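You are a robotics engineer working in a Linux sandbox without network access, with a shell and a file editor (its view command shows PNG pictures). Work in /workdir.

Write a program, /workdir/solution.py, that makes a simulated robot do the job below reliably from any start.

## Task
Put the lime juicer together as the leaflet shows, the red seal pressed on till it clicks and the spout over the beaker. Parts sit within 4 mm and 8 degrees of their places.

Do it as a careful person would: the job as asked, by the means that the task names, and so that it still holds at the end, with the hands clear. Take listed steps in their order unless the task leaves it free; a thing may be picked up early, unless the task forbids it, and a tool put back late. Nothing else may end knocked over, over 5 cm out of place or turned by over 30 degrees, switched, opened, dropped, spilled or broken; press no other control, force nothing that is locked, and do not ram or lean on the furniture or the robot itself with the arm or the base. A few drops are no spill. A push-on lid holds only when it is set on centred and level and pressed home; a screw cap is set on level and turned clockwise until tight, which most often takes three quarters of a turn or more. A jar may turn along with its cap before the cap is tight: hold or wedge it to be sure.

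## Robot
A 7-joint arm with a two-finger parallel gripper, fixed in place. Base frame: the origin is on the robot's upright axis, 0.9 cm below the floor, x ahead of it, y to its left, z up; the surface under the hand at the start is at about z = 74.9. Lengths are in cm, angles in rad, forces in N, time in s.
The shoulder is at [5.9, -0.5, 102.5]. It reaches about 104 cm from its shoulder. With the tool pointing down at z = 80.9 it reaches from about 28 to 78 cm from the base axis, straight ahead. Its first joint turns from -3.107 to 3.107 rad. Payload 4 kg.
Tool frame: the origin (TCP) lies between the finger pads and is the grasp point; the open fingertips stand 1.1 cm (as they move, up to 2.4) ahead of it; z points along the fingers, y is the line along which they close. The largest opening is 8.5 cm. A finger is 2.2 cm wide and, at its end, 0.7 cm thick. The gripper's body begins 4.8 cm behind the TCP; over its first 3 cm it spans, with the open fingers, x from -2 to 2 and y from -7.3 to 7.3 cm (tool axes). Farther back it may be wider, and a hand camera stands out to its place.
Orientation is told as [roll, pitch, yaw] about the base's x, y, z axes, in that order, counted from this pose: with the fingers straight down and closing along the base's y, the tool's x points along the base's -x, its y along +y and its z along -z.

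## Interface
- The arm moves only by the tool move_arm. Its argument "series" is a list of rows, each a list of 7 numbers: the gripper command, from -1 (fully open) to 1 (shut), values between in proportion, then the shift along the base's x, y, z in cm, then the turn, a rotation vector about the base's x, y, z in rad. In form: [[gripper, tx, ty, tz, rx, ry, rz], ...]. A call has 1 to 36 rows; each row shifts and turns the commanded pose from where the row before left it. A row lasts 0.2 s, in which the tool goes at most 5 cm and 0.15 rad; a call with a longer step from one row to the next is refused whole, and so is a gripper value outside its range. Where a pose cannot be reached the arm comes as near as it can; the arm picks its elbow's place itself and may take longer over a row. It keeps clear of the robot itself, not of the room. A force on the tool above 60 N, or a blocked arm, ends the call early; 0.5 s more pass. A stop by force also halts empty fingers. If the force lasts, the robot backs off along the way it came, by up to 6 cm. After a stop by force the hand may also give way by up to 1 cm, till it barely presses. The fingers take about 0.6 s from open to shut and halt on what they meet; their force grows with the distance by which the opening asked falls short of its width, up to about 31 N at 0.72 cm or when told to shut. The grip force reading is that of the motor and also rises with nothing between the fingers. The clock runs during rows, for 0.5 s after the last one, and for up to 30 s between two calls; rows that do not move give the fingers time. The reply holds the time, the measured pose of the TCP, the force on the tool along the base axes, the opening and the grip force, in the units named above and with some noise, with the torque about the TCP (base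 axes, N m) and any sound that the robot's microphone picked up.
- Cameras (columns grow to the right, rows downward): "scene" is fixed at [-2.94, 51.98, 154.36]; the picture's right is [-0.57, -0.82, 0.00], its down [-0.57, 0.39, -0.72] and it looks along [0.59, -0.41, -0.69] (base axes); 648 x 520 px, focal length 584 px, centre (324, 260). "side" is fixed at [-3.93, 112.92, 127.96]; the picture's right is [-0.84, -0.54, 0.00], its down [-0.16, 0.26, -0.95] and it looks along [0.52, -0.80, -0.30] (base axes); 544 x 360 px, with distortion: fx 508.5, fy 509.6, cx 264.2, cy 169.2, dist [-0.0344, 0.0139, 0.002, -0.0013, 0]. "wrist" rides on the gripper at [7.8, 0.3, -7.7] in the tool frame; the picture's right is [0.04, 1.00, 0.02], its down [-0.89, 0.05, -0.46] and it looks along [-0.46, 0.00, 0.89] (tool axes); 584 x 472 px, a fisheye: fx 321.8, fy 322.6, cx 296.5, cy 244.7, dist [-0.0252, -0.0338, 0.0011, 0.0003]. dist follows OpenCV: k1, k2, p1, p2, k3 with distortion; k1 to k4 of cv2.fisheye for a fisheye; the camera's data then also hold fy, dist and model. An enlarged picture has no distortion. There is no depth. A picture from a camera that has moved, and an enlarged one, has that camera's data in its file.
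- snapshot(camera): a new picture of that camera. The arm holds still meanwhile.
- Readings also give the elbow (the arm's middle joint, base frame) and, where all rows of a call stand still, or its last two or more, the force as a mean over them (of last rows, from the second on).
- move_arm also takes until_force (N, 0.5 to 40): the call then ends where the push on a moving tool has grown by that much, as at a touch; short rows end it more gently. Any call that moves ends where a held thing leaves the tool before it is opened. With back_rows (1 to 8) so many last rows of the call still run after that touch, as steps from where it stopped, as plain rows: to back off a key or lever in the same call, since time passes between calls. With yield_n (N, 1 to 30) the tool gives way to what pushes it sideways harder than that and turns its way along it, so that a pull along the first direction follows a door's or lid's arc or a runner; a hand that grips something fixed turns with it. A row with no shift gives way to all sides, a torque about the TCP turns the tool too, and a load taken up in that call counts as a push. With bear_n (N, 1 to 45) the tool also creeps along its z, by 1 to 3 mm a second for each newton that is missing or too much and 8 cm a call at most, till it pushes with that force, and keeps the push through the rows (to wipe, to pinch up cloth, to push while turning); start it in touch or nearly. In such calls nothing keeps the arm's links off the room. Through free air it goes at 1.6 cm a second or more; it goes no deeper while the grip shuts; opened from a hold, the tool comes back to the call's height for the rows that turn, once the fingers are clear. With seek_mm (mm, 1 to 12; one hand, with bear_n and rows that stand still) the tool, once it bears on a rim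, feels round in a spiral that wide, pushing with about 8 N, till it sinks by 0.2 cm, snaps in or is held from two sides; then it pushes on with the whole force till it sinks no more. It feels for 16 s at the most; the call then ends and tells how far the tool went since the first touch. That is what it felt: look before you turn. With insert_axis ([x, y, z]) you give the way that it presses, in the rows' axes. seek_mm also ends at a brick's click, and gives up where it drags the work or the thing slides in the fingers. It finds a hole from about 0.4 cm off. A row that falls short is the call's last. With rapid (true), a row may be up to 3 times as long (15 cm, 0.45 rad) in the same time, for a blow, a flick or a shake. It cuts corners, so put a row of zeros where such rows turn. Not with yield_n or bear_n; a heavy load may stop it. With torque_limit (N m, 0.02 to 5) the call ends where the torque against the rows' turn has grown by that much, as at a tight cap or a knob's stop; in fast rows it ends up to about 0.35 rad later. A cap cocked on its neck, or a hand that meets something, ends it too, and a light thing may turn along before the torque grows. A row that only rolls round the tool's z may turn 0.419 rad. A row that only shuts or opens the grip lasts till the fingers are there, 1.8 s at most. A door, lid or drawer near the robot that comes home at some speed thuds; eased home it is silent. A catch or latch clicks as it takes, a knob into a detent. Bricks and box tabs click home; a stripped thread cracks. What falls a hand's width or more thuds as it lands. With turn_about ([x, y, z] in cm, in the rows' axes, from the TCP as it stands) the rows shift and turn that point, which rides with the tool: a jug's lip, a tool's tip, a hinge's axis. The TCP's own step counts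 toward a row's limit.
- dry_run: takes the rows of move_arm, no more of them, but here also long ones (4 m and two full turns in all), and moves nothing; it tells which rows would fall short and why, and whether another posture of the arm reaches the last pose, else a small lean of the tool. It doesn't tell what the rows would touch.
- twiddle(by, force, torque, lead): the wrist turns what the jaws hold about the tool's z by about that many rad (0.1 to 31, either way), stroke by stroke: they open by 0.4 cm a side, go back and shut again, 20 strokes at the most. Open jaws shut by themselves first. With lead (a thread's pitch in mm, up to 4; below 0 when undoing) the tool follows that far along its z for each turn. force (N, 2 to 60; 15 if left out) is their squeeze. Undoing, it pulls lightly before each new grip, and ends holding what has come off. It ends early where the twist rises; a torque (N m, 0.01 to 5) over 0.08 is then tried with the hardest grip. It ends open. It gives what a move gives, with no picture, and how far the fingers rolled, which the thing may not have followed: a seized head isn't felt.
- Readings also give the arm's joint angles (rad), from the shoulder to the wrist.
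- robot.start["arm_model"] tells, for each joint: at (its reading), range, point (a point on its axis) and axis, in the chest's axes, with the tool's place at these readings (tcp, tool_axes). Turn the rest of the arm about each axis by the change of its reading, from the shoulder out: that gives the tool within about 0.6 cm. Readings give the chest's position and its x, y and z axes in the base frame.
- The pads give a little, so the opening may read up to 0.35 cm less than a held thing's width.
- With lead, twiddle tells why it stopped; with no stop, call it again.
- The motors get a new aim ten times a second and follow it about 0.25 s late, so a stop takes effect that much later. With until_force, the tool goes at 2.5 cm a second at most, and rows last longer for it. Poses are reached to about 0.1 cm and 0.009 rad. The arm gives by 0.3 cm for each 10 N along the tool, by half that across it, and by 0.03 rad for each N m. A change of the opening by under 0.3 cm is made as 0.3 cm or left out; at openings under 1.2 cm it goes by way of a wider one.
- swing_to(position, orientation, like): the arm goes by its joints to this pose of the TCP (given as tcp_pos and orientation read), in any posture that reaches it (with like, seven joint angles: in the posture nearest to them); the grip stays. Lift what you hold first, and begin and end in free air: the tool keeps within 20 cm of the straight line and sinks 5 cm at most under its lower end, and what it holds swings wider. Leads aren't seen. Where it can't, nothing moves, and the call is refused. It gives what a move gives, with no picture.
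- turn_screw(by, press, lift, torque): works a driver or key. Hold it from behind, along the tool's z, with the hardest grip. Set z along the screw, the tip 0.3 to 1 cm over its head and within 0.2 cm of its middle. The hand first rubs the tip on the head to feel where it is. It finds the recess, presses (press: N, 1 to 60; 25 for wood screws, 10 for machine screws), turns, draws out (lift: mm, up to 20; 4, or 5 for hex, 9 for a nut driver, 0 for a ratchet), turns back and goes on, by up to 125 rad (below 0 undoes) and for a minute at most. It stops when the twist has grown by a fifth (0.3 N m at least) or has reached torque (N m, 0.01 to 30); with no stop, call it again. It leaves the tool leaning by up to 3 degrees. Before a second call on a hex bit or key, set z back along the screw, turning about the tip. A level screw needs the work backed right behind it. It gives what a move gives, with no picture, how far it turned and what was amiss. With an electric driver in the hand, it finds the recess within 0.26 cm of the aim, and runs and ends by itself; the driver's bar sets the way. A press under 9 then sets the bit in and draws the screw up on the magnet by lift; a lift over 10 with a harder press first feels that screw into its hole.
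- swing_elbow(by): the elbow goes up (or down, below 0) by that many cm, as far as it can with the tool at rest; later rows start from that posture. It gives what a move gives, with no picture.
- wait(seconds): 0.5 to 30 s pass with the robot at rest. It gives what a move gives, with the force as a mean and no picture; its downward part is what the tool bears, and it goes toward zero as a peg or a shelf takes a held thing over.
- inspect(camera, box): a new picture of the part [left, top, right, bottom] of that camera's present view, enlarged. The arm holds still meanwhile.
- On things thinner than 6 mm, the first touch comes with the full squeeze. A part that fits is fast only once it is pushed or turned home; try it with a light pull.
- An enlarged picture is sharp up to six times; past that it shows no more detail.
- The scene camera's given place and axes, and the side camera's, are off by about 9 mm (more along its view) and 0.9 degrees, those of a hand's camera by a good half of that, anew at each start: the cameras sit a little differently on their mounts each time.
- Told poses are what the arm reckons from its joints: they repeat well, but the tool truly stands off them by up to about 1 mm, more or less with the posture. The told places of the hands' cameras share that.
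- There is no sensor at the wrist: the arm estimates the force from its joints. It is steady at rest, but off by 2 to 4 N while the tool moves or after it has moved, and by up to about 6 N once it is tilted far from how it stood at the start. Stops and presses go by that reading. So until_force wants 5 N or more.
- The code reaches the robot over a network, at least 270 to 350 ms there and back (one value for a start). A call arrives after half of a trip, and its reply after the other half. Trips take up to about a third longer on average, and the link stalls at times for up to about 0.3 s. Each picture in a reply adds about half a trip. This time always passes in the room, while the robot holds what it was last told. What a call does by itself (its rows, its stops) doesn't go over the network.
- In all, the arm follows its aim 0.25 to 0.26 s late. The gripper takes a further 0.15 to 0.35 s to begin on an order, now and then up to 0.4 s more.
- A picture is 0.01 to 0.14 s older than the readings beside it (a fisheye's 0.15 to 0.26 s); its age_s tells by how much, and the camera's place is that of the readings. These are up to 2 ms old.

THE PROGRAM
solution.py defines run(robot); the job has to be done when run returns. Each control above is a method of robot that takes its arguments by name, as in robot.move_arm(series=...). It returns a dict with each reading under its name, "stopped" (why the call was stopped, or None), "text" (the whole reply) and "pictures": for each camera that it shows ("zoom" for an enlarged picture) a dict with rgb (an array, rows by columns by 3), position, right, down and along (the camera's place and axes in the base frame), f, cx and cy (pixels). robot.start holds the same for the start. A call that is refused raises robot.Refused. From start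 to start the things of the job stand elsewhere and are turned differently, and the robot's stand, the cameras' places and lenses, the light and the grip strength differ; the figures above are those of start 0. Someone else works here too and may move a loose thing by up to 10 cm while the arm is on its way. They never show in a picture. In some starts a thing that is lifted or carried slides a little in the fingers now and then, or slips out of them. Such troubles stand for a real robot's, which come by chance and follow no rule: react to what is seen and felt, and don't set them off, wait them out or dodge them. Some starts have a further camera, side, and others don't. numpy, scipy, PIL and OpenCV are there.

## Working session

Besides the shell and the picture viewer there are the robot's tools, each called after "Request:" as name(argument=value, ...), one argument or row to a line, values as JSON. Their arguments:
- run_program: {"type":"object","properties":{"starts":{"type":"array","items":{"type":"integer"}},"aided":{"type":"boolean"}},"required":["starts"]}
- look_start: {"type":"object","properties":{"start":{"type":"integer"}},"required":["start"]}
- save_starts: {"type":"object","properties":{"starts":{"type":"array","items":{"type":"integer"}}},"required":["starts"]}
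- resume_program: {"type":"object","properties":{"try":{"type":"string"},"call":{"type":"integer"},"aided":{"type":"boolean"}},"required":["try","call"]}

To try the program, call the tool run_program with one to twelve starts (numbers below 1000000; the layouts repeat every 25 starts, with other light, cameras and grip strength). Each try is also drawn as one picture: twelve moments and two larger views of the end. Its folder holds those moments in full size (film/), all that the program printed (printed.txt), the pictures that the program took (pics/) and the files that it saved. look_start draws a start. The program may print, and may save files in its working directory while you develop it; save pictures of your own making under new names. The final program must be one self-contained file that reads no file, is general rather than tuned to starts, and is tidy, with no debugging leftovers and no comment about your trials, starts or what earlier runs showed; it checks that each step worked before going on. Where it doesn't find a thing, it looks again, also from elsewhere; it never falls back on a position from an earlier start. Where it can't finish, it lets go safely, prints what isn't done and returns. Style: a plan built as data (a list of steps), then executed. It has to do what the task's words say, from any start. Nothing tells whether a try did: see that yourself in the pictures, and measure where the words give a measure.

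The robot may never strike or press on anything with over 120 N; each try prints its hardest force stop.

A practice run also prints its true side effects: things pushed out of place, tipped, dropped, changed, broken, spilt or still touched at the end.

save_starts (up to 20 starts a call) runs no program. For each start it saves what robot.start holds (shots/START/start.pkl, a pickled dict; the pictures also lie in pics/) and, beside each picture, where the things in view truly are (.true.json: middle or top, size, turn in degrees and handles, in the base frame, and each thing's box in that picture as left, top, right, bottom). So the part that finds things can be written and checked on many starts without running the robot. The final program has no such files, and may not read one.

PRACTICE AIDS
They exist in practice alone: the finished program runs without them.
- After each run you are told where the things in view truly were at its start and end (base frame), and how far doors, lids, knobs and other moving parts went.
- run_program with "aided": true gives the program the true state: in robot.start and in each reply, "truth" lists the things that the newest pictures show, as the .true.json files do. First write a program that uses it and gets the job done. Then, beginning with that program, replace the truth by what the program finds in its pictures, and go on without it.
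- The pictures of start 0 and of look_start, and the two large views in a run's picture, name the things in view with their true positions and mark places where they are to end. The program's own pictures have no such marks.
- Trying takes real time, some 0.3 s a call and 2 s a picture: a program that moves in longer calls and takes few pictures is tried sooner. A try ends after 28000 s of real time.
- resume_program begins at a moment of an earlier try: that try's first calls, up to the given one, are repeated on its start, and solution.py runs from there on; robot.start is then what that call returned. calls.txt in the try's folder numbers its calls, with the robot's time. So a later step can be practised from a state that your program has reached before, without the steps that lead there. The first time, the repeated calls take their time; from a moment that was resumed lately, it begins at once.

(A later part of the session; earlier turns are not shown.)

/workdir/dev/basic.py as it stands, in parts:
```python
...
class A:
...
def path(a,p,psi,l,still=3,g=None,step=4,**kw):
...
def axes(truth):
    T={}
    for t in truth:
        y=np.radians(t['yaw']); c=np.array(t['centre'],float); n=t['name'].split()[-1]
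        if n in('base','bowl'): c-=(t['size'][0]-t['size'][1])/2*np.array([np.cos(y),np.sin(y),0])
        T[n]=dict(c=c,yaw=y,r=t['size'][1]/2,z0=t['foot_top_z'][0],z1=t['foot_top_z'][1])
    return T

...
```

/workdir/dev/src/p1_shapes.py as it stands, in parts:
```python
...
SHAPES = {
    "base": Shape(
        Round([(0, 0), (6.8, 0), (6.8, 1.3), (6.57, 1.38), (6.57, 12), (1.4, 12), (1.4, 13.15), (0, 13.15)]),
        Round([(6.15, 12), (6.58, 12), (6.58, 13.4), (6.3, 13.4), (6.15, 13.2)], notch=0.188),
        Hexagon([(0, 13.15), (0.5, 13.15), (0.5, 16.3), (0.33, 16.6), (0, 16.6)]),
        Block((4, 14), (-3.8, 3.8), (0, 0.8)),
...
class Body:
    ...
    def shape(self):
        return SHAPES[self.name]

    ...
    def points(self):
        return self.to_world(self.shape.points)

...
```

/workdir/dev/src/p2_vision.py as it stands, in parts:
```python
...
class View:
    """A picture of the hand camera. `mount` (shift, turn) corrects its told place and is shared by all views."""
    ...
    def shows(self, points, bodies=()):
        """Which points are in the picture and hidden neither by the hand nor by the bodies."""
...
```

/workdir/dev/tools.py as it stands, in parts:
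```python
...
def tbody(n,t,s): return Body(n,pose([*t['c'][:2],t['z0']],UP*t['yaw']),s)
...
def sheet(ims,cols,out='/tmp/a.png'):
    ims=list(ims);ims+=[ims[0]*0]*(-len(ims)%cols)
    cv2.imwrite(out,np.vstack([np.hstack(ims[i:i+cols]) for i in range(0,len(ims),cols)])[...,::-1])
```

View /workdir/start0/pics/000_scene.png

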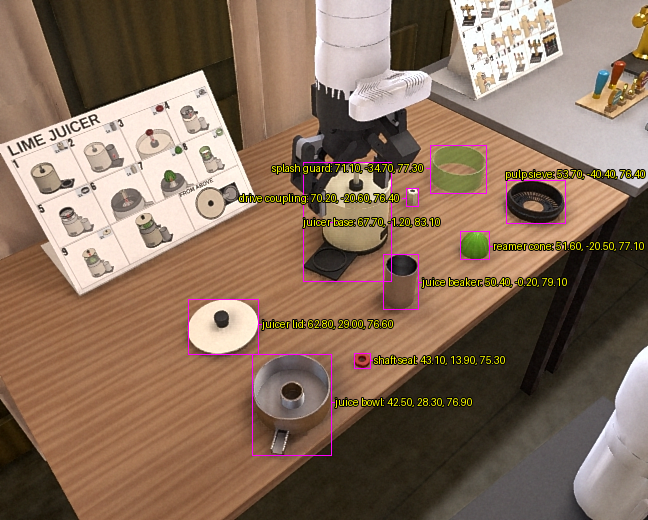

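Request:
run_program(
  starts=[102,103,104,105,106,107,108,109,110,111,112,113],
  aided=true,
)

```text
start 102: the program ran to its end; ended at 45 s after 24 calls; force stops 0; side effects: none; picture: runs/009_start102/film.png
truly, at the start (base frame, cm): juicer base middle [54.5, -20.4, 81.1], turned 87.0 degrees; juice beaker middle [41.6, -1.0, 77.2], turned -100.0 degrees; juice bowl middle [68.2, -38.9, 75.1], turned 61.0 degrees; pulp sieve middle [43.8, 11.0, 74.6], turned 126.0 degrees; drive coupling middle [52.3, -2.5, 74.6], turned -121.0 degrees; reamer cone middle [45.6, -33.7, 75.2], turned -110.0 degrees; splash guard middle [66.1, 6.3, 75.5], turned -89.0 degrees; juicer lid middle [39.3, -52.1, 74.8], turned 160.0 degrees; shaft seal middle [75.1, -7.8, 73.5], turned -87.0 degrees
truly, at the end (base frame, cm): juicer base middle [54.5, -20.4, 81.1], turned 87.0 degrees; juice beaker middle [41.6, -1.0, 77.2], turned -100.0 degrees; juice bowl middle [68.2, -38.9, 75.1], turned 61.0 degrees; pulp sieve middle [43.8, 11.0, 74.6], turned 126.0 degrees; drive coupling middle [52.3, -2.5, 74.6], turned -121.0 degrees; reamer cone middle [45.6, -33.7, 75.2], turned -110.0 degrees; splash guard middle [66.1, 6.3, 75.5], turned -89.0 degrees; juicer lid middle [39.3, -52.1, 74.8], turned 160.0 degrees; shaft seal middle [75.1, -7.8, 73.5], turned -87.0 degrees

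start 103: the program ran to its end; ended at 46 s after 24 calls; force stops 0; side effects: none; picture: runs/009_start103/film.png
truly, at the start (base frame, cm): juicer base middle [64.9, -7.8, 81.6], turned 65.0 degrees; juice beaker middle [65.0, -29.6, 77.7], turned -55.0 degrees; juice bowl middle [87.9, -27.6, 75.7], turned 162.0 degrees; pulp sieve middle [70.1, 20.8, 75.2], turned -67.0 degrees; drive coupling middle [55.4, -34.2, 75.2], turned -121.0 degrees; reamer cone middle [48.8, -1.3, 75.8], turned -91.0 degrees; splash guard middle [50.4, 15.1, 76.1], turned -7.0 degrees; juicer lid middle [62.9, -48.1, 75.4], turned -136.0 degrees; shaft seal middle [45.6, -10.5, 74.1], turned 172.0 degrees
truly, at the end (base frame, cm): juicer base middle [64.9, -7.8, 81.6], turned 65.0 degrees; juice beaker middle [65.0, -29.6, 77.7], turned -55.0 degrees; juice bowl middle [87.9, -27.6, 75.7], turned 162.0 degrees; pulp sieve middle [70.1, 20.8, 75.2], turned -67.0 degrees; drive coupling middle [55.4, -34.2, 75.2], turned -121.0 degrees; reamer cone middle [48.8, -1.3, 75.8], turned -91.0 degrees; splash guard middle [50.4, 15.1, 76.1], turned -7.0 degrees; juicer lid middle [62.9, -48.1, 75.4], turned -136.0 degrees; shaft seal middle [45.6, -10.5, 74.1], turned 172.0 degrees; leaflet middle [97.5, 8.7, 86.3], turned -83.0 degrees

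start 104: the program ran to its end; ended at 47 s after 24 calls; force stops 0; side effects: none; picture: runs/009_start104/film.png
truly, at the start (base frame, cm): juicer base middle [64.9, -19.3, 82.7], turned -90.0 degrees; juice beaker middle [46.3, -19.1, 78.7], turned -113.0 degrees; juice bowl middle [68.6, -47.7, 76.5], turned 65.0 degrees; pulp sieve middle [48.6, -41.0, 76.0], turned 172.0 degrees; drive coupling middle [51.5, -23.8, 76.0], turned -39.0 degrees; reamer cone middle [80.4, -29.7, 76.7], turned 85.0 degrees; splash guard middle [71.6, 3.6, 76.9], turned 7.0 degrees; juicer lid middle [64.2, 26.0, 76.2], turned 115.0 degrees; shaft seal middle [55.5, -0.2, 74.9], turned 85.0 degrees
truly, at the end (base frame, cm): juicer base middle [64.9, -19.3, 82.7], turned -90.0 degrees; juice beaker middle [46.3, -19.1, 78.7], turned -113.0 degrees; juice bowl middle [68.6, -47.7, 76.5], turned 65.0 degrees; pulp sieve middle [48.6, -41.0, 76.0], turned 172.0 degrees; drive coupling middle [51.5, -23.8, 76.0], turned -39.0 degrees; reamer cone middle [80.4, -29.7, 76.7], turned 85.0 degrees; splash guard middle [71.6, 3.6, 76.9], turned 7.0 degrees; juicer lid middle [64.2, 26.0, 76.2], turned 115.0 degrees; shaft seal middle [55.5, -0.2, 74.9], turned 85.0 degrees; leaflet middle [99.2, 3.1, 87.3], turned -95.0 degrees

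start 105: the program ran to its end; ended at 45 s after 24 calls; force stops 0; side effects: none; picture: runs/009_start105/film.png
truly, at the start (base frame, cm): juicer base middle [68.1, -17.4, 81.7], turned -58.0 degrees; juice beaker middle [39.6, -25.1, 77.8], turned -95.0 degrees; juice bowl middle [67.1, -39.2, 75.8], turned 47.0 degrees; pulp sieve middle [68.0, 5.6, 75.2], turned -177.0 degrees; drive coupling middle [48.1, -19.1, 75.3], turned -78.0 degrees; reamer cone middle [38.3, -13.7, 75.9], turned 95.0 degrees; splash guard middle [43.1, -35.5, 76.1], turned 66.0 degrees; juicer lid middle [50.6, 12.1, 75.4], turned 169.0 degrees; shaft seal middle [58.3, -0.5, 74.2], turned -44.0 degrees
truly, at the end (base frame, cm): juicer base middle [68.1, -17.4, 81.7], turned -58.0 degrees; juice beaker middle [39.6, -25.1, 77.8], turned -95.0 degrees; juice bowl middle [67.1, -39.2, 75.8], turned 47.0 degrees; pulp sieve middle [68.0, 5.6, 75.2], turned -177.0 degrees; drive coupling middle [48.1, -19.1, 75.3], turned -78.0 degrees; reamer cone middle [38.3, -13.7, 75.9], turned 95.0 degrees; splash guard middle [43.1, -35.5, 76.1], turned 66.0 degrees; juicer lid middle [50.6, 12.1, 75.4], turned 169.0 degrees; shaft seal middle [58.3, -0.5, 74.2], turned -44.0 degrees; leaflet middle [95.9, 6.2, 87.3], turned -98.0 degrees

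start 106: the program ran to its end; ended at 48 s after 24 calls; force stops 0; side effects: none; picture: runs/009_start106/film.png
truly, at the start (base frame, cm): juicer base middle [64.7, -8.4, 81.1], turned -92.0 degrees; juice beaker middle [45.9, -13.9, 77.2], turned 0.0 degrees; juice bowl middle [61.6, 40.3, 75.1], turned 36.0 degrees; pulp sieve middle [41.5, 31.5, 74.6], turned 148.0 degrees; drive coupling middle [46.2, 7.6, 74.6], turned 70.0 degrees; reamer cone middle [55.4, 10.9, 75.2], turned -113.0 degrees; splash guard middle [82.4, -29.2, 75.5], turned -120.0 degrees; juicer lid middle [52.9, -29.8, 74.8], turned 96.0 degrees; shaft seal middle [48.5, -1.4, 73.5], turned -176.0 degrees
truly, at the end (base frame, cm): juicer base middle [67.5, -13.5, 81.1], turned -95.0 degrees; juice beaker middle [45.9, -13.9, 77.2], turned 0.0 degrees; juice bowl middle [61.6, 40.3, 75.1], turned 36.0 degrees; pulp sieve middle [41.5, 31.5, 74.6], turned 148.0 degrees; drive coupling middle [46.2, 7.6, 74.6], turned 70.0 degrees; reamer cone middle [55.4, 10.9, 75.2], turned -113.0 degrees; splash guard middle [82.4, -29.2, 75.5], turned -120.0 degrees; juicer lid middle [52.9, -29.8, 74.8], turned 96.0 degrees; shaft seal middle [48.5, -1.4, 73.5], turned -176.0 degrees; leaflet middle [86.6, 24.6, 85.4], turned -87.0 degrees

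start 107: the program ran to its end; ended at 45 s after 24 calls; force stops 0; side effects: none; picture: runs/009_start107/film.png
truly, at the start (base frame, cm): juicer base middle [61.0, -2.8, 83.3], turned -107.0 degrees; juice beaker middle [35.4, 2.7, 79.2], turned -141.0 degrees; juice bowl middle [60.7, 17.4, 77.1], turned -81.0 degrees; pulp sieve middle [62.7, -36.4, 76.5], turned 159.0 degrees; drive coupling middle [33.6, -27.0, 76.6], turned -104.0 degrees; reamer cone middle [35.6, -12.1, 77.2], turned -130.0 degrees; splash guard middle [40.0, 21.9, 77.5], turned -47.0 degrees; juicer lid middle [37.3, -44.0, 76.7], turned -86.0 degrees; shaft seal middle [48.5, -1.0, 75.4], turned 42.0 degrees
truly, at the end (base frame, cm): juicer base middle [61.0, -2.8, 83.3], turned -107.0 degrees; juice beaker middle [35.4, 2.7, 79.2], turned -141.0 degrees; juice bowl middle [60.7, 17.4, 77.1], turned -81.0 degrees; pulp sieve middle [62.7, -36.4, 76.5], turned 159.0 degrees; drive coupling middle [33.6, -27.0, 76.6], turned -104.0 degrees; reamer cone middle [35.6, -12.1, 77.2], turned -130.0 degrees; splash guard middle [40.0, 21.9, 77.5], turned -47.0 degrees; juicer lid middle [37.3, -44.0, 76.7], turned -86.0 degrees; shaft seal middle [48.5, -1.0, 75.4], turned 42.0 degrees; leaflet middle [85.9, 7.0, 87.8], turned -102.0 degrees

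start 108: the program ran to its end; ended at 46 s after 24 calls; force stops 0; side effects: none; picture: runs/009_start108/film.png
truly, at the start (base frame, cm): juicer base middle [63.3, -10.0, 81.6], turned -110.0 degrees; juice beaker middle [46.6, -14.9, 77.8], turned -35.0 degrees; juice bowl middle [53.1, 16.1, 75.7], turned 144.0 degrees; pulp sieve middle [83.3, -30.9, 75.2], turned -21.0 degrees; drive coupling middle [79.0, -9.5, 75.2], turned 9.0 degrees; reamer cone middle [46.9, -1.3, 75.9], turned 9.0 degrees; splash guard middle [69.2, 21.3, 76.1], turned 121.0 degrees; juicer lid middle [54.6, -31.0, 75.4], turned 77.0 degrees; shaft seal middle [42.9, -10.4, 74.2], turned -160.0 degrees
truly, at the end (base frame, cm): juicer base middle [63.3, -10.0, 81.6], turned -110.0 degrees; juice beaker middle [46.6, -14.9, 77.8], turned -35.0 degrees; juice bowl middle [53.1, 16.1, 75.7], turned 144.0 degrees; pulp sieve middle [83.3, -30.9, 75.2], turned -21.0 degrees; drive coupling middle [79.0, -9.5, 75.2], turned 9.0 degrees; reamer cone middle [46.9, -1.3, 75.9], turned 9.0 degrees; splash guard middle [69.2, 21.3, 76.1], turned 121.0 degrees; juicer lid middle [54.6, -31.0, 75.4], turned 77.0 degrees; shaft seal middle [42.9, -10.4, 74.2], turned -160.0 degrees; leaflet middle [99.7, 3.6, 87.4], turned -94.0 degrees

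start 109: the program ran to its end; ended at 48 s after 24 calls; force stops 0; side effects: none; picture: runs/009_start109/film.png
truly, at the start (base frame, cm): juicer base middle [60.9, -31.0, 81.5], turned -170.0 degrees; juice beaker middle [38.5, -30.0, 77.4], turned 83.0 degrees; juice bowl middle [68.4, -52.9, 75.3], turned 107.0 degrees; pulp sieve middle [44.7, -47.5, 74.7], turned -143.0 degrees; drive coupling middle [42.4, -12.8, 74.8], turned -179.0 degrees; reamer cone middle [48.7, -11.2, 75.4], turned 90.0 degrees; splash guard middle [62.9, -1.2, 75.7], turned -36.0 degrees; juicer lid middle [45.9, 19.0, 74.9], turned 6.0 degrees; shaft seal middle [71.9, -13.2, 73.6], turned -11.0 degrees
truly, at the end (base frame, cm): juicer base middle [60.9, -31.0, 81.5], turned -170.0 degrees; juice beaker middle [38.5, -30.0, 77.4], turned 83.0 degrees; juice bowl middle [68.4, -52.9, 75.3], turned 107.0 degrees; pulp sieve middle [44.7, -47.5, 74.7], turned -143.0 degrees; drive coupling middle [42.4, -12.8, 74.8], turned -179.0 degrees; reamer cone middle [48.7, -11.2, 75.4], turned 90.0 degrees; splash guard middle [62.9, -1.2, 75.7], turned -36.0 degrees; juicer lid middle [45.9, 19.0, 74.9], turned 6.0 degrees; shaft seal middle [71.9, -13.2, 73.6], turned -11.0 degrees; leaflet middle [88.4, -9.1, 86.5], turned -87.0 degrees

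start 110: the program ran to its end; ended at 45 s after 24 calls; force stops 0; side effects: none; picture: runs/009_start110/film.png
truly, at the start (base frame, cm): juicer base middle [65.4, -20.0, 82.1], turned 47.0 degrees; juice beaker middle [48.6, -23.4, 78.2], turned -169.0 degrees; juice bowl middle [73.4, 2.8, 76.2], turned 72.0 degrees; pulp sieve middle [47.7, 16.1, 75.6], turned 55.0 degrees; drive coupling middle [46.9, -13.0, 75.7], turned 102.0 degrees; reamer cone middle [60.4, -0.9, 76.3], turned -7.0 degrees; splash guard middle [57.1, -42.7, 76.6], turned 179.0 degrees; juicer lid middle [81.0, -43.3, 75.8], turned 104.0 degrees; shaft seal middle [62.5, 11.6, 74.6], turned 43.0 degrees
truly, at the end (base frame, cm): juicer base middle [65.4, -20.0, 82.1], turned 47.0 degrees; juice beaker middle [48.6, -23.4, 78.2], turned -169.0 degrees; juice bowl middle [73.4, 2.8, 76.2], turned 72.0 degrees; pulp sieve middle [47.7, 16.1, 75.6], turned 55.0 degrees; drive coupling middle [46.9, -13.0, 75.7], turned 102.0 degrees; reamer cone middle [60.4, -0.9, 76.3], turned -7.0 degrees; splash guard middle [57.1, -42.7, 76.6], turned 179.0 degrees; juicer lid middle [81.0, -43.3, 75.8], turned 104.0 degrees; shaft seal middle [62.5, 11.6, 74.6], turned 43.0 degrees

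start 111: the program ran to its end; ended at 46 s after 24 calls; force stops 0; side effects: none; picture: runs/009_start111/film.png
truly, at the start (base frame, cm): juicer base middle [56.2, 2.1, 81.9], turned -102.0 degrees; juice beaker middle [44.1, -13.6, 77.8], turned 91.0 degrees; juice bowl middle [60.8, 19.7, 75.7], turned 173.0 degrees; pulp sieve middle [64.3, -29.6, 75.1], turned -38.0 degrees; drive coupling middle [49.2, 18.2, 75.2], turned -121.0 degrees; reamer cone middle [34.2, -10.3, 75.8], turned 37.0 degrees; splash guard middle [37.0, -31.5, 76.1], turned 75.0 degrees; juicer lid middle [38.1, 42.5, 75.3], turned 129.0 degrees; shaft seal middle [55.2, 33.4, 74.0], turned -55.0 degrees
truly, at the end (base frame, cm): juicer base middle [56.2, 2.1, 81.9], turned -102.0 degrees; juice beaker middle [44.1, -13.6, 77.8], turned 91.0 degrees; juice bowl middle [60.8, 19.7, 75.7], turned 173.0 degrees; pulp sieve middle [64.3, -29.6, 75.1], turned -38.0 degrees; drive coupling middle [49.2, 18.2, 75.2], turned -121.0 degrees; reamer cone middle [34.2, -10.3, 75.8], turned 37.0 degrees; splash guard middle [37.0, -31.5, 76.1], turned 75.0 degrees; juicer lid middle [38.1, 42.5, 75.3], turned 129.0 degrees; shaft seal middle [55.2, 33.4, 74.0], turned -55.0 degrees; leaflet middle [83.9, 15.3, 86.4], turned -93.0 degrees

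start 112: the program ran to its end; ended at 46 s after 24 calls; force stops 0; side effects: none; picture: runs/009_start112/film.png
truly, at the start (base frame, cm): juicer base middle [63.9, 5.3, 81.4], turned -37.0 degrees; juice beaker middle [45.9, -16.9, 77.3], turned -142.0 degrees; juice bowl middle [60.6, 33.0, 75.2], turned -113.0 degrees; pulp sieve middle [42.2, 37.2, 74.6], turned 12.0 degrees; drive coupling middle [49.3, -7.2, 74.7], turned 61.0 degrees; reamer cone middle [41.6, 13.7, 75.3], turned -102.0 degrees; splash guard middle [67.3, -19.4, 75.6], turned 34.0 degrees; juicer lid middle [41.9, -32.4, 74.8], turned 159.0 degrees; shaft seal middle [44.1, 8.6, 73.5], turned -146.0 degrees
truly, at the end (base frame, cm): juicer base middle [63.9, 5.3, 81.4], turned -37.0 degrees; juice beaker middle [45.9, -16.9, 77.3], turned -142.0 degrees; juice bowl middle [60.6, 33.0, 75.2], turned -113.0 degrees; pulp sieve middle [42.2, 37.2, 74.6], turned 12.0 degrees; drive coupling middle [49.3, -7.2, 74.7], turned 61.0 degrees; reamer cone middle [41.6, 13.7, 75.3], turned -102.0 degrees; splash guard middle [67.3, -19.4, 75.6], turned 34.0 degrees; juicer lid middle [41.9, -32.4, 74.8], turned 159.0 degrees; shaft seal middle [44.1, 8.6, 73.5], turned -146.0 degrees; leaflet middle [89.9, 31.3, 85.4], turned -86.0 degrees

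start 113: the program ran to its end; ended at 47 s after 24 calls; force stops 0; side effects: none; picture: runs/009_start113/film.png
truly, at the start (base frame, cm): juicer base middle [56.9, -5.3, 82.7], turned -104.0 degrees; juice beaker middle [72.0, -7.4, 78.8], turned -19.0 degrees; juice bowl middle [67.1, 25.0, 76.8], turned 131.0 degrees; pulp sieve middle [59.8, -27.4, 76.2], turned 144.0 degrees; drive coupling middle [72.4, -1.4, 76.3], turned 121.0 degrees; reamer cone middle [40.4, -0.7, 76.9], turned -114.0 degrees; splash guard middle [39.5, -17.9, 77.1], turned 28.0 degrees; juicer lid middle [44.4, 30.6, 76.4], turned 157.0 degrees; shaft seal middle [51.0, 15.4, 75.2], turned 62.0 degrees
truly, at the end (base frame, cm): juicer base middle [56.9, -5.3, 82.7], turned -104.0 degrees; juice beaker middle [72.0, -7.4, 78.8], turned -19.0 degrees; juice bowl middle [67.1, 25.0, 76.8], turned 131.0 degrees; pulp sieve middle [59.8, -27.4, 76.2], turned 144.0 degrees; drive coupling middle [72.4, -1.4, 76.3], turned 121.0 degrees; reamer cone middle [40.4, -0.7, 76.9], turned -114.0 degrees; splash guard middle [39.5, -17.9, 77.1], turned 28.0 degrees; juicer lid middle [44.4, 30.6, 76.4], turned 157.0 degrees; shaft seal middle [51.0, 15.4, 75.2], turned 62.0 degrees
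```

Request:
run_program(
  starts=[114,115,116,118,119,120,121,122,123,124],
  aided=true,
)

```text
start 114: the program ran to its end; ended at 48 s after 24 calls; force stops 0; side effects: none; picture: runs/010_start114/film.png
truly, at the start (base frame, cm): juicer base middle [73.2, -6.0, 82.4], turned 123.0 degrees; juice beaker middle [54.5, -13.1, 78.5], turned 145.0 degrees; juice bowl middle [74.6, 20.6, 76.5], turned -54.0 degrees; pulp sieve middle [82.7, -28.2, 75.9], turned -131.0 degrees; drive coupling middle [46.8, -21.1, 76.0], turned -60.0 degrees; reamer cone middle [49.9, -3.8, 76.6], turned 46.0 degrees; splash guard middle [51.6, -36.0, 76.8], turned 70.0 degrees; juicer lid middle [52.9, 36.4, 76.1], turned 172.0 degrees; shaft seal middle [46.3, 1.8, 74.9], turned 23.0 degrees
truly, at the end (base frame, cm): juicer base middle [73.2, -6.0, 82.4], turned 123.0 degrees; juice beaker middle [54.5, -13.1, 78.5], turned 145.0 degrees; juice bowl middle [74.6, 20.6, 76.5], turned -54.0 degrees; pulp sieve middle [82.7, -28.2, 75.9], turned -131.0 degrees; drive coupling middle [46.8, -21.1, 76.0], turned -60.0 degrees; reamer cone middle [49.9, -3.8, 76.6], turned 46.0 degrees; splash guard middle [51.6, -36.0, 76.8], turned 70.0 degrees; juicer lid middle [52.9, 36.4, 76.1], turned 172.0 degrees; shaft seal middle [46.3, 1.8, 74.9], turned 23.0 degrees; leaflet middle [96.7, 28.6, 86.8], turned -81.0 degrees

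start 115: the program ran to its end; ended at 46 s after 24 calls; force stops 0; side effects: none; picture: runs/010_start115/film.png
truly, at the start (base frame, cm): juicer base middle [64.6, -11.8, 82.6], turned -88.0 degrees; juice beaker middle [39.8, -27.3, 78.7], turned 110.0 degrees; juice bowl middle [55.5, 13.5, 76.7], turned 45.0 degrees; pulp sieve middle [51.4, -44.3, 76.2], turned 60.0 degrees; drive coupling middle [32.5, -2.0, 76.3], turned 70.0 degrees; reamer cone middle [43.4, -4.9, 76.9], turned -140.0 degrees; splash guard middle [36.3, 13.4, 77.1], turned 10.0 degrees; juicer lid middle [67.2, -38.2, 76.4], turned -66.0 degrees; shaft seal middle [59.1, -0.9, 75.2], turned 66.0 degrees
truly, at the end (base frame, cm): juicer base middle [64.6, -11.8, 82.6], turned -88.0 degrees; juice beaker middle [39.8, -27.3, 78.7], turned 110.0 degrees; juice bowl middle [55.5, 13.5, 76.7], turned 45.0 degrees; pulp sieve middle [51.4, -44.3, 76.2], turned 60.0 degrees; drive coupling middle [32.5, -2.0, 76.3], turned 70.0 degrees; reamer cone middle [43.4, -4.9, 76.9], turned -140.0 degrees; splash guard middle [36.3, 13.4, 77.1], turned 10.0 degrees; juicer lid middle [67.2, -38.2, 76.4], turned -66.0 degrees; shaft seal middle [59.1, -0.9, 75.2], turned 66.0 degrees; leaflet middle [81.5, 27.4, 88.5], turned -100.0 degrees

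start 116: the program ran to its end; ended at 49 s after 24 calls; force stops 0; side effects: none; picture: runs/010_start116/film.png
truly, at the start (base frame, cm): juicer base middle [45.8, -13.1, 81.6], turned 162.0 degrees; juice beaker middle [41.2, -32.2, 77.8], turned -2.0 degrees; juice bowl middle [59.3, 6.4, 75.7], turned 71.0 degrees; pulp sieve middle [72.3, -36.6, 75.2], turned 109.0 degrees; drive coupling middle [67.2, -7.6, 75.2], turned 105.0 degrees; reamer cone middle [34.7, -24.6, 75.9], turned 143.0 degrees; splash guard middle [40.3, -52.4, 76.1], turned 78.0 degrees; juicer lid middle [39.2, 12.3, 75.4], turned 75.0 degrees; shaft seal middle [32.4, -10.4, 74.1], turned -94.0 degrees
truly, at the end (base frame, cm): juicer base middle [45.8, -13.1, 81.6], turned 162.0 degrees; juice beaker middle [41.2, -32.2, 77.8], turned -2.0 degrees; juice bowl middle [59.3, 6.4, 75.7], turned 71.0 degrees; pulp sieve middle [72.3, -36.6, 75.2], turned 109.0 degrees; drive coupling middle [67.2, -7.6, 75.2], turned 105.0 degrees; reamer cone middle [34.7, -24.6, 75.9], turned 143.0 degrees; splash guard middle [40.3, -52.4, 76.1], turned 78.0 degrees; juicer lid middle [39.2, 12.3, 75.4], turned 75.0 degrees; shaft seal middle [32.4, -10.4, 74.1], turned -94.0 degrees

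start 118: the program ran to its end; ended at 47 s after 24 calls; force stops 0; side effects: none; picture: runs/010_start118/film.png
truly, at the start (base frame, cm): juicer base middle [70.0, -2.1, 81.8], turned 37.0 degrees; juice beaker middle [46.1, -5.1, 77.7], turned -166.0 degrees; juice bowl middle [67.4, 31.6, 75.5], turned 98.0 degrees; pulp sieve middle [72.1, -21.7, 74.9], turned 64.0 degrees; drive coupling middle [75.2, 13.5, 75.0], turned 170.0 degrees; reamer cone middle [47.6, 11.2, 75.6], turned 156.0 degrees; splash guard middle [51.2, 28.9, 75.9], turned 11.0 degrees; juicer lid middle [49.0, -18.0, 75.1], turned -7.0 degrees; shaft seal middle [66.0, 20.2, 73.8], turned 57.0 degrees
truly, at the end (base frame, cm): juicer base middle [64.2, 0.8, 81.8], turned 23.0 degrees; juice beaker middle [46.1, -5.1, 77.7], turned -166.0 degrees; juice bowl middle [67.4, 31.6, 75.5], turned 98.0 degrees; pulp sieve middle [72.1, -21.7, 74.9], turned 64.0 degrees; drive coupling middle [75.2, 13.5, 75.0], turned 170.0 degrees; reamer cone middle [47.6, 11.2, 75.6], turned 156.0 degrees; splash guard middle [51.2, 28.9, 75.9], turned 11.0 degrees; juicer lid middle [49.0, -18.0, 75.1], turned -7.0 degrees; shaft seal middle [66.0, 20.2, 73.8], turned 57.0 degrees

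start 119: the program ran to its end; ended at 46 s after 24 calls; force stops 0; side effects: none; picture: runs/010_start119/film.png
truly, at the start (base frame, cm): juicer base middle [68.1, -8.8, 82.1], turned 108.0 degrees; juice beaker middle [38.0, -12.5, 78.2], turned 176.0 degrees; juice bowl middle [69.3, -30.6, 76.1], turned 17.0 degrees; pulp sieve middle [58.8, 17.8, 75.6], turned 8.0 degrees; drive coupling middle [36.3, 4.7, 75.6], turned -145.0 degrees; reamer cone middle [42.2, -2.9, 76.3], turned 79.0 degrees; splash guard middle [42.1, 25.8, 76.5], turned 104.0 degrees; juicer lid middle [44.4, -35.9, 75.8], turned -86.0 degrees; shaft seal middle [50.8, -9.6, 74.5], turned 122.0 degrees
truly, at the end (base frame, cm): juicer base middle [68.1, -8.8, 82.1], turned 108.0 degrees; juice beaker middle [38.0, -12.5, 78.2], turned 176.0 degrees; juice bowl middle [69.3, -30.6, 76.1], turned 17.0 degrees; pulp sieve middle [58.8, 17.8, 75.6], turned 8.0 degrees; drive coupling middle [36.3, 4.7, 75.6], turned -145.0 degrees; reamer cone middle [42.2, -2.9, 76.3], turned 79.0 degrees; splash guard middle [42.1, 25.8, 76.5], turned 104.0 degrees; juicer lid middle [44.4, -35.9, 75.8], turned -86.0 degrees; shaft seal middle [50.8, -9.6, 74.5], turned 122.0 degrees; leaflet middle [90.1, 23.6, 86.6], turned -80.0 degrees

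start 120: the program ran to its end; ended at 46 s after 24 calls; force stops 0; side effects: none; picture: runs/010_start120/film.png
truly, at the start (base frame, cm): juicer base middle [60.2, -11.1, 82.1], turned -176.0 degrees; juice beaker middle [65.0, -41.1, 78.3], turned 75.0 degrees; juice bowl middle [56.6, -59.7, 76.3], turned -154.0 degrees; pulp sieve middle [47.0, 19.7, 75.8], turned -7.0 degrees; drive coupling middle [46.0, -22.7, 75.8], turned -175.0 degrees; reamer cone middle [53.0, -36.7, 76.5], turned -29.0 degrees; splash guard middle [68.7, -28.1, 76.7], turned 71.0 degrees; juicer lid middle [66.8, 11.8, 76.0], turned -80.0 degrees; shaft seal middle [42.4, 0.4, 74.8], turned -53.0 degrees
truly, at the end (base frame, cm): juicer base middle [60.2, -11.1, 82.1], turned -176.0 degrees; juice beaker middle [65.0, -41.1, 78.3], turned 75.0 degrees; juice bowl middle [56.6, -59.7, 76.3], turned -154.0 degrees; pulp sieve middle [47.0, 19.7, 75.8], turned -7.0 degrees; drive coupling middle [46.0, -22.7, 75.8], turned -175.0 degrees; reamer cone middle [53.0, -36.7, 76.5], turned -29.0 degrees; splash guard middle [68.7, -28.1, 76.7], turned 71.0 degrees; juicer lid middle [66.8, 11.8, 76.0], turned -80.0 degrees; shaft seal middle [42.4, 0.4, 74.8], turned -53.0 degrees; leaflet middle [89.7, 20.0, 87.5], turned -90.0 degrees

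start 121: the program ran to its end; ended at 45 s after 24 calls; force stops 0; side effects: none; picture: runs/010_start121/film.png
truly, at the start (base frame, cm): juicer base middle [71.8, -4.0, 81.3], turned 35.0 degrees; juice beaker middle [62.7, -24.8, 77.3], turned 123.0 degrees; juice bowl middle [58.9, -42.8, 75.2], turned -80.0 degrees; pulp sieve middle [74.3, 18.2, 74.7], turned 84.0 degrees; drive coupling middle [48.3, -16.9, 74.7], turned -67.0 degrees; reamer cone middle [52.1, 7.8, 75.4], turned 17.0 degrees; splash guard middle [80.2, -28.8, 75.6], turned 44.0 degrees; juicer lid middle [55.1, 24.5, 74.9], turned 157.0 degrees; shaft seal middle [45.4, 5.5, 73.6], turned 8.0 degrees
truly, at the end (base frame, cm): juicer base middle [71.8, -4.0, 81.3], turned 35.0 degrees; juice beaker middle [62.7, -24.8, 77.3], turned 123.0 degrees; juice bowl middle [58.9, -42.8, 75.2], turned -80.0 degrees; pulp sieve middle [74.3, 18.2, 74.7], turned 84.0 degrees; drive coupling middle [48.3, -16.9, 74.7], turned -67.0 degrees; reamer cone middle [52.1, 7.8, 75.4], turned 17.0 degrees; splash guard middle [80.2, -28.8, 75.6], turned 44.0 degrees; juicer lid middle [55.1, 24.5, 74.9], turned 157.0 degrees; shaft seal middle [45.4, 5.5, 73.6], turned 8.0 degrees; leaflet middle [97.6, 17.2, 86.6], turned -87.0 degrees

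start 122: the program ran to its end; ended at 47 s after 24 calls; force stops 0; side effects: none; picture: runs/010_start122/film.png
truly, at the start (base frame, cm): juicer base middle [60.5, -14.3, 82.3], turned -99.0 degrees; juice beaker middle [76.6, -3.1, 78.5], turned 11.0 degrees; juice bowl middle [64.0, 12.2, 76.5], turned 88.0 degrees; pulp sieve middle [48.5, 17.9, 76.0], turned -128.0 degrees; drive coupling middle [56.3, -29.2, 76.1], turned -17.0 degrees; reamer cone middle [47.0, -2.4, 76.7], turned -35.0 degrees; splash guard middle [80.5, -28.8, 76.9], turned 128.0 degrees; juicer lid middle [48.3, -39.2, 76.2], turned 90.0 degrees; shaft seal middle [49.9, 4.3, 75.0], turned -124.0 degrees
truly, at the end (base frame, cm): juicer base middle [60.5, -14.3, 82.3], turned -99.0 degrees; juice beaker middle [76.6, -3.1, 78.5], turned 11.0 degrees; juice bowl middle [64.0, 12.2, 76.5], turned 88.0 degrees; pulp sieve middle [48.5, 17.9, 76.0], turned -128.0 degrees; drive coupling middle [56.3, -29.2, 76.1], turned -17.0 degrees; reamer cone middle [47.0, -2.4, 76.7], turned -35.0 degrees; splash guard middle [80.5, -28.8, 76.9], turned 128.0 degrees; juicer lid middle [48.3, -39.2, 76.2], turned 90.0 degrees; shaft seal middle [49.9, 4.3, 75.0], turned -124.0 degrees

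start 123: the program ran to its end; ended at 46 s after 24 calls; force stops 0; side effects: none; picture: runs/010_start123/film.png
truly, at the start (base frame, cm): juicer base middle [52.6, -24.3, 81.1], turned -86.0 degrees; juice beaker middle [37.0, -31.1, 77.3], turned 127.0 degrees; juice bowl middle [37.1, -19.1, 75.3], turned 74.0 degrees; pulp sieve middle [45.6, 7.8, 74.7], turned -108.0 degrees; drive coupling middle [63.8, -4.8, 74.8], turned 104.0 degrees; reamer cone middle [69.0, -23.7, 75.4], turned -129.0 degrees; splash guard middle [59.9, 8.7, 75.6], turned 65.0 degrees; juicer lid middle [36.3, -47.7, 74.9], turned -16.0 degrees; shaft seal middle [38.9, -2.7, 73.7], turned 143.0 degrees
truly, at the end (base frame, cm): juicer base middle [52.6, -24.3, 81.1], turned -86.0 degrees; juice beaker middle [37.0, -31.1, 77.3], turned 127.0 degrees; juice bowl middle [37.1, -19.1, 75.3], turned 74.0 degrees; pulp sieve middle [45.6, 7.8, 74.7], turned -108.0 degrees; drive coupling middle [63.8, -4.8, 74.8], turned 104.0 degrees; reamer cone middle [69.0, -23.7, 75.4], turned -129.0 degrees; splash guard middle [59.9, 8.7, 75.6], turned 65.0 degrees; juicer lid middle [36.3, -47.7, 74.9], turned -16.0 degrees; shaft seal middle [38.9, -2.7, 73.7], turned 143.0 degrees; leaflet middle [87.3, -1.3, 86.7], turned -91.0 degrees

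start 124: the program ran to its end; ended at 47 s after 24 calls; force stops 0; side effects: none; picture: runs/010_start124/film.png
truly, at the start (base frame, cm): juicer base middle [60.1, -18.9, 81.6], turned 165.0 degrees; juice beaker middle [36.2, -5.9, 77.7], turned 107.0 degrees; juice bowl middle [56.8, 21.3, 75.6], turned 146.0 degrees; pulp sieve middle [36.8, 29.3, 75.0], turned -158.0 degrees; drive coupling middle [52.9, -4.0, 75.1], turned 12.0 degrees; reamer cone middle [37.8, 11.9, 75.7], turned 11.0 degrees; splash guard middle [77.6, -36.8, 76.0], turned -177.0 degrees; juicer lid middle [37.1, -42.0, 75.2], turned 38.0 degrees; shaft seal middle [47.8, 6.0, 74.0], turned 147.0 degrees
truly, at the end (base frame, cm): juicer base middle [60.1, -18.9, 81.6], turned 165.0 degrees; juice beaker middle [36.2, -5.9, 77.7], turned 107.0 degrees; juice bowl middle [56.8, 21.3, 75.6], turned 146.0 degrees; pulp sieve middle [36.8, 29.3, 75.0], turned -158.0 degrees; drive coupling middle [52.9, -4.0, 75.1], turned 12.0 degrees; reamer cone middle [37.8, 11.9, 75.7], turned 11.0 degrees; splash guard middle [77.6, -36.8, 76.0], turned -177.0 degrees; juicer lid middle [37.1, -42.0, 75.2], turned 38.0 degrees; shaft seal middle [47.8, 6.0, 74.0], turned 147.0 degrees
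```

```bash
cd /workdir && cat >> dev/tools.py <<'EOF'
def load(path,mount=None):
    L=pickle.load(open(path,'rb')); mount=np.zeros(6) if mount is None else mount
    V=[]
    for l in L['views']:
        v=View.__new__(View); v.__dict__.update(l['state']); v.rgb=cv2.imdecode(l['jpg'],1); v.mount=mount; v._edge_gaps=None
        v.tag=l['tag']; v.truth=l['truth']; v.logged_mount=l['mount']; V.append(v)
    return V,L
def truths(T):
    s=T['base']['size'][0]/20.8; A=axes(T.values())
    return {n:tbody(n,t,s) for n,t in A.items() if n in SHAPES and n!='leaflet'}
CAP={int(p.split('start')[1].split('/')[0]):p for p in sorted(glob.glob('/workdir/runs/0*_start1??/log.pkl')) if p.split('/')[3][:3] in('008','009','010')}
EOF
cat > /tmp/t.py <<'EOF'
import sys; sys.path.insert(0,'/workdir/dev')
from tools import *
print(sorted(CAP))
V,L=load(CAP[103])
sheet([np.pad(v.rgb,((0,584-v.rgb.shape[0]),(0,0),(0,0))) for v in V[:6]],3)
for s,p in sorted(CAP.items()):
    V,L=load(p); B=truths(V[4].truth)
    print(s,{n:int(sum(v.shows(b.points[::10],[x for x in B.values() if x is not b]).mean()>.75 for v in V[:5])) for n,b in B.items()}, [tuple(np.round(v.truth['base']['centre'][:2])) for v in V] if s in(106,118) else '')
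EOF
python /tmp/t.py
```

```text
[100, 101, 102, 103, 104, 105, 106, 107, 108, 109, 110, 111, 112, 113, 114, 115, 116, 117, 118, 119, 120, 121, 122, 123, 124]
100 {'base': 5, 'beaker': 3, 'bowl': 2, 'sieve': 3, 'coupling': 3, 'cone': 3, 'guard': 4, 'lid': 4, 'seal': 3} 
101 {'base': 3, 'beaker': 1, 'bowl': 2, 'sieve': 3, 'coupling': 3, 'cone': 2, 'guard': 2, 'lid': 3, 'seal': 3} 
102 {'base': 3, 'beaker': 2, 'bowl': 4, 'sieve': 3, 'coupling': 5, 'cone': 2, 'guard': 5, 'lid': 3, 'seal': 5} 
103 {'base': 5, 'beaker': 4, 'bowl': 3, 'sieve': 5, 'coupling': 3, 'cone': 3, 'guard': 3, 'lid': 3, 'seal': 2} 
104 {'base': 5, 'beaker': 2, 'bowl': 5, 'sieve': 3, 'coupling': 3, 'cone': 4, 'guard': 5, 'lid': 4, 'seal': 4} 
105 {'base': 4, 'beaker': 3, 'bowl': 4, 'sieve': 5, 'coupling': 2, 'cone': 3, 'guard': 2, 'lid': 3, 'seal': 4} 
106 {'base': 3, 'beaker': 2, 'bowl': 4, 'sieve': 2, 'coupling': 3, 'cone': 3, 'guard': 2, 'lid': 3, 'seal': 3} [(np.float64(65.0), np.float64(-8.0)), (np.float64(65.0), np.float64(-8.0)), (np.float64(65.0), np.float64(-8.0)), (np.float64(65.0), np.float64(-8.0)), (np.float64(65.0), np.float64(-8.0)), (np.float64(65.0), np.float64(-8.0)), (np.float64(65.0), np.float64(-8.0)), (np.float64(68.0), np.float64(-14.0)), (np.float64(68.0), np.float64(-14.0)), (np.float64(68.0), np.float64(-14.0)), (np.float64(68.0), np.float64(-14.0))]
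107 {'base': 3, 'beaker': 1, 'bowl': 3, 'sieve': 5, 'coupling': 3, 'cone': 3, 'guard': 3, 'lid': 2, 'seal': 4} 
108 {'base': 5, 'beaker': 2, 'bowl': 3, 'sieve': 4, 'coupling': 5, 'cone': 3, 'guard': 5, 'lid': 3, 'seal': 2} 
109 {'base': 3, 'beaker': 2, 'bowl': 2, 'sieve': 3, 'coupling': 2, 'cone': 3, 'guard': 5, 'lid': 3, 'seal': 5} 
110 {'base': 5, 'beaker': 3, 'bowl': 5, 'sieve': 3, 'coupling': 2, 'cone': 3, 'guard': 3, 'lid': 5, 'seal': 5} 
111 {'base': 2, 'beaker': 2, 'bowl': 3, 'sieve': 5, 'coupling': 3, 'cone': 3, 'guard': 2, 'lid': 2, 'seal': 3} 
112 {'base': 5, 'beaker': 2, 'bowl': 3, 'sieve': 2, 'coupling': 2, 'cone': 3, 'guard': 4, 'lid': 2, 'seal': 3} 
113 {'base': 2, 'beaker': 5, 'bowl': 4, 'sieve': 4, 'coupling': 5, 'cone': 2, 'guard': 3, 'lid': 2, 'seal': 3} 
114 {'base': 3, 'beaker': 3, 'bowl': 5, 'sieve': 4, 'coupling': 3, 'cone': 3, 'guard': 2, 'lid': 3, 'seal': 3} 
115 {'base': 5, 'beaker': 3, 'bowl': 3, 'sieve': 3, 'coupling': 1, 'cone': 2, 'guard': 2, 'lid': 5, 'seal': 3} 
116 {'base': 2, 'beaker': 2, 'bowl': 4, 'sieve': 5, 'coupling': 5, 'cone': 3, 'guard': 3, 'lid': 3, 'seal': 3} 
117 {'base': 3, 'beaker': 3, 'bowl': 4, 'sieve': 2, 'coupling': 5, 'cone': 2, 'guard': 2, 'lid': 3, 'seal': 3} 
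118 {'base': 5, 'beaker': 2, 'bowl': 5, 'sieve': 3, 'coupling': 4, 'cone': 3, 'guard': 3, 'lid': 2, 'seal': 5} [(np.float64(70.0), np.float64(-2.0)), (np.float64(70.0), np.float64(-2.0)), (np.float64(70.0), np.float64(-2.0)), (np.float64(70.0), np.float64(-2.0)), (np.float64(70.0), np.float64(-2.0)), (np.float64(70.0), np.float64(-2.0)), (np.float64(70.0), np.float64(-2.0)), (np.float64(64.0), np.float64(1.0)), (np.float64(64.0), np.float64(1.0)), (np.float64(64.0), np.float64(1.0)), (np.float64(64.0), np.float64(1.0))]
119 {'base': 4, 'beaker': 3, 'bowl': 3, 'sieve': 3, 'coupling': 1, 'cone': 3, 'guard': 3, 'lid': 2, 'seal': 3} 
120 {'base': 4, 'beaker': 5, 'bowl': 3, 'sieve': 3, 'coupling': 3, 'cone': 3, 'guard': 3, 'lid': 5, 'seal': 3} 
121 {'base': 4, 'beaker': 4, 'bowl': 3, 'sieve': 5, 'coupling': 2, 'cone': 3, 'guard': 2, 'lid': 3, 'seal': 3} 
122 {'base': 4, 'beaker': 4, 'bowl': 4, 'sieve': 3, 'coupling': 4, 'cone': 3, 'guard': 4, 'lid': 3, 'seal': 3} 
123 {'base': 3, 'beaker': 2, 'bowl': 3, 'sieve': 2, 'coupling': 5, 'cone': 5, 'guard': 3, 'lid': 2, 'seal': 3} 
124 {'base': 3, 'beaker': 1, 'bowl': 3, 'sieve': 2, 'coupling': 3, 'cone': 3, 'guard': 3, 'lid': 2, 'seal': 3} 
```

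View /tmp/a.png

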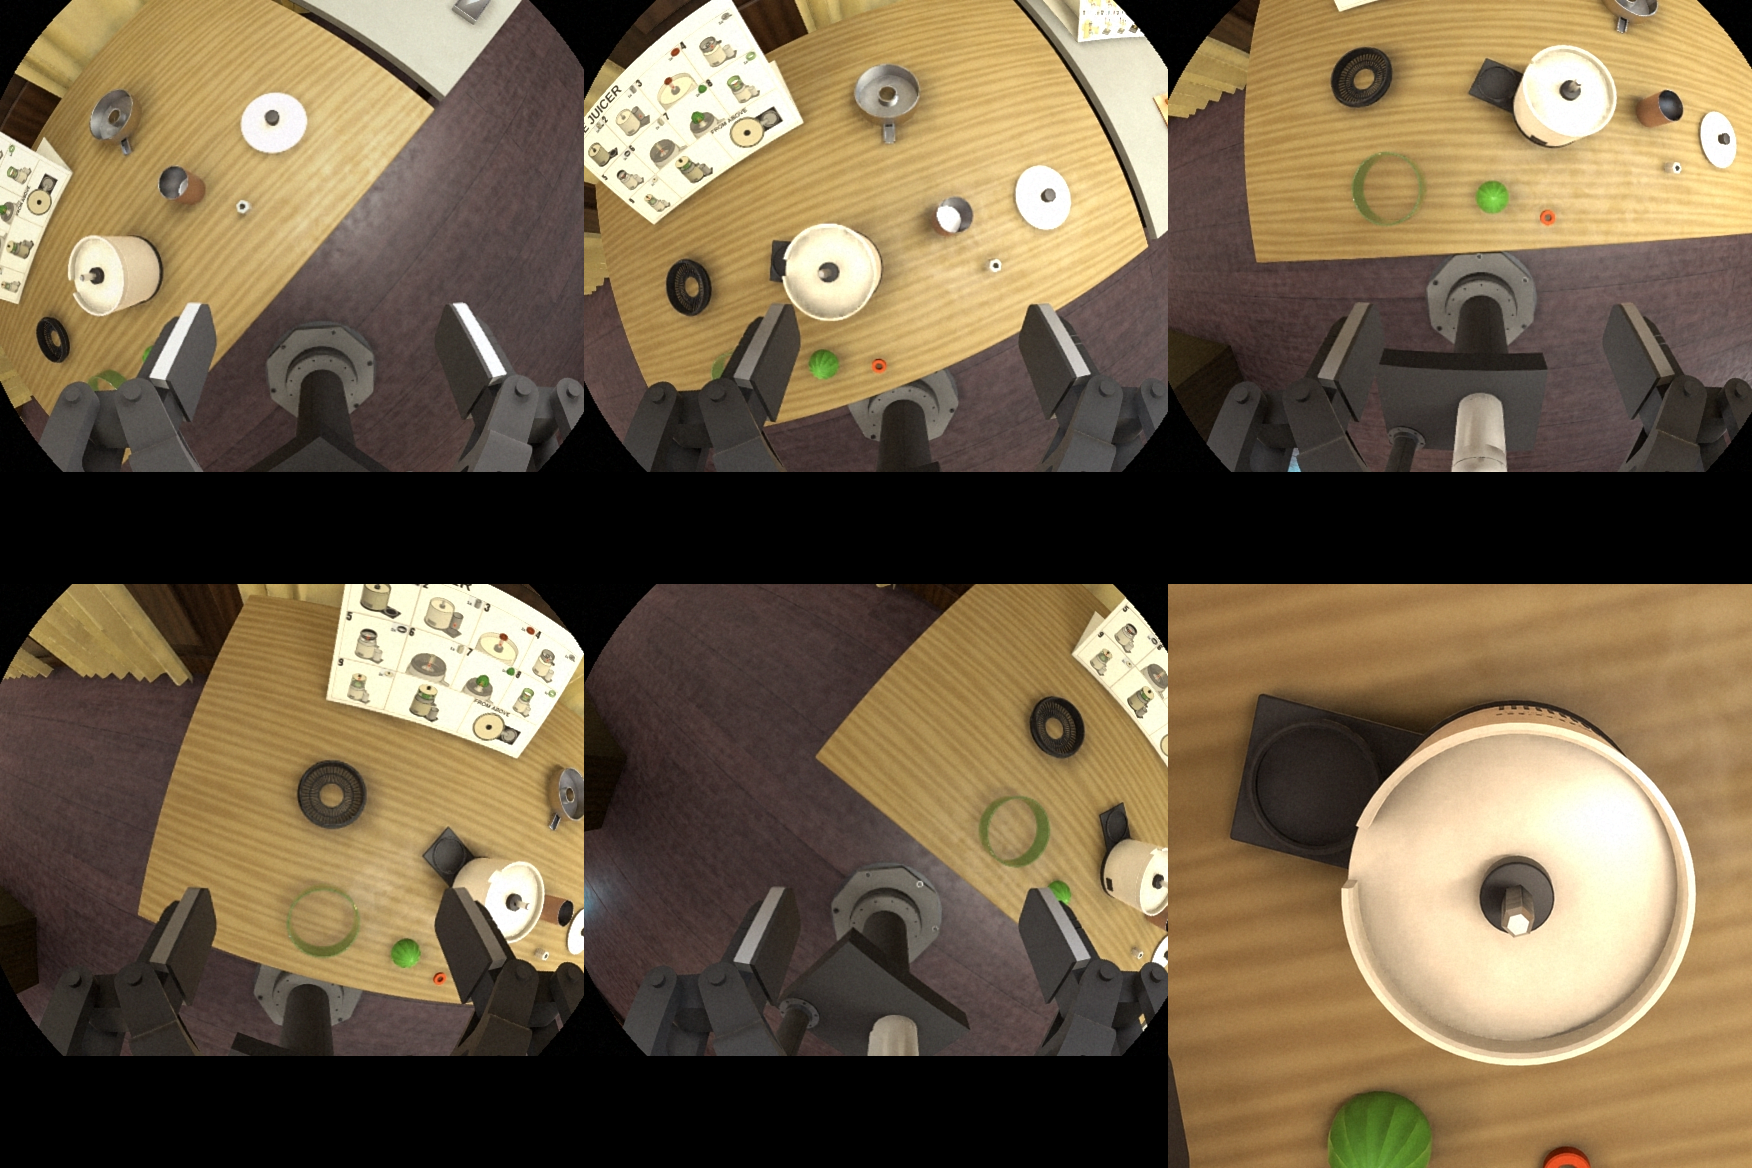

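```bash
cd /workdir && cat > /tmp/t.py <<'EOF'
import sys; sys.path.insert(0,'/workdir/dev')
from tools import *
ims=[]
for s,p in sorted(CAP.items()):
    V,L=load(p); im=cv2.resize(V[2].rgb[:300],(390,200),interpolation=cv2.INTER_AREA); cv2.putText(im,str(s),(5,190),0,.6,(255,255,255),2); ims.append(im)
sheet(ims,5)
EOF
python /tmp/t.py
```

```text
(no output)
```

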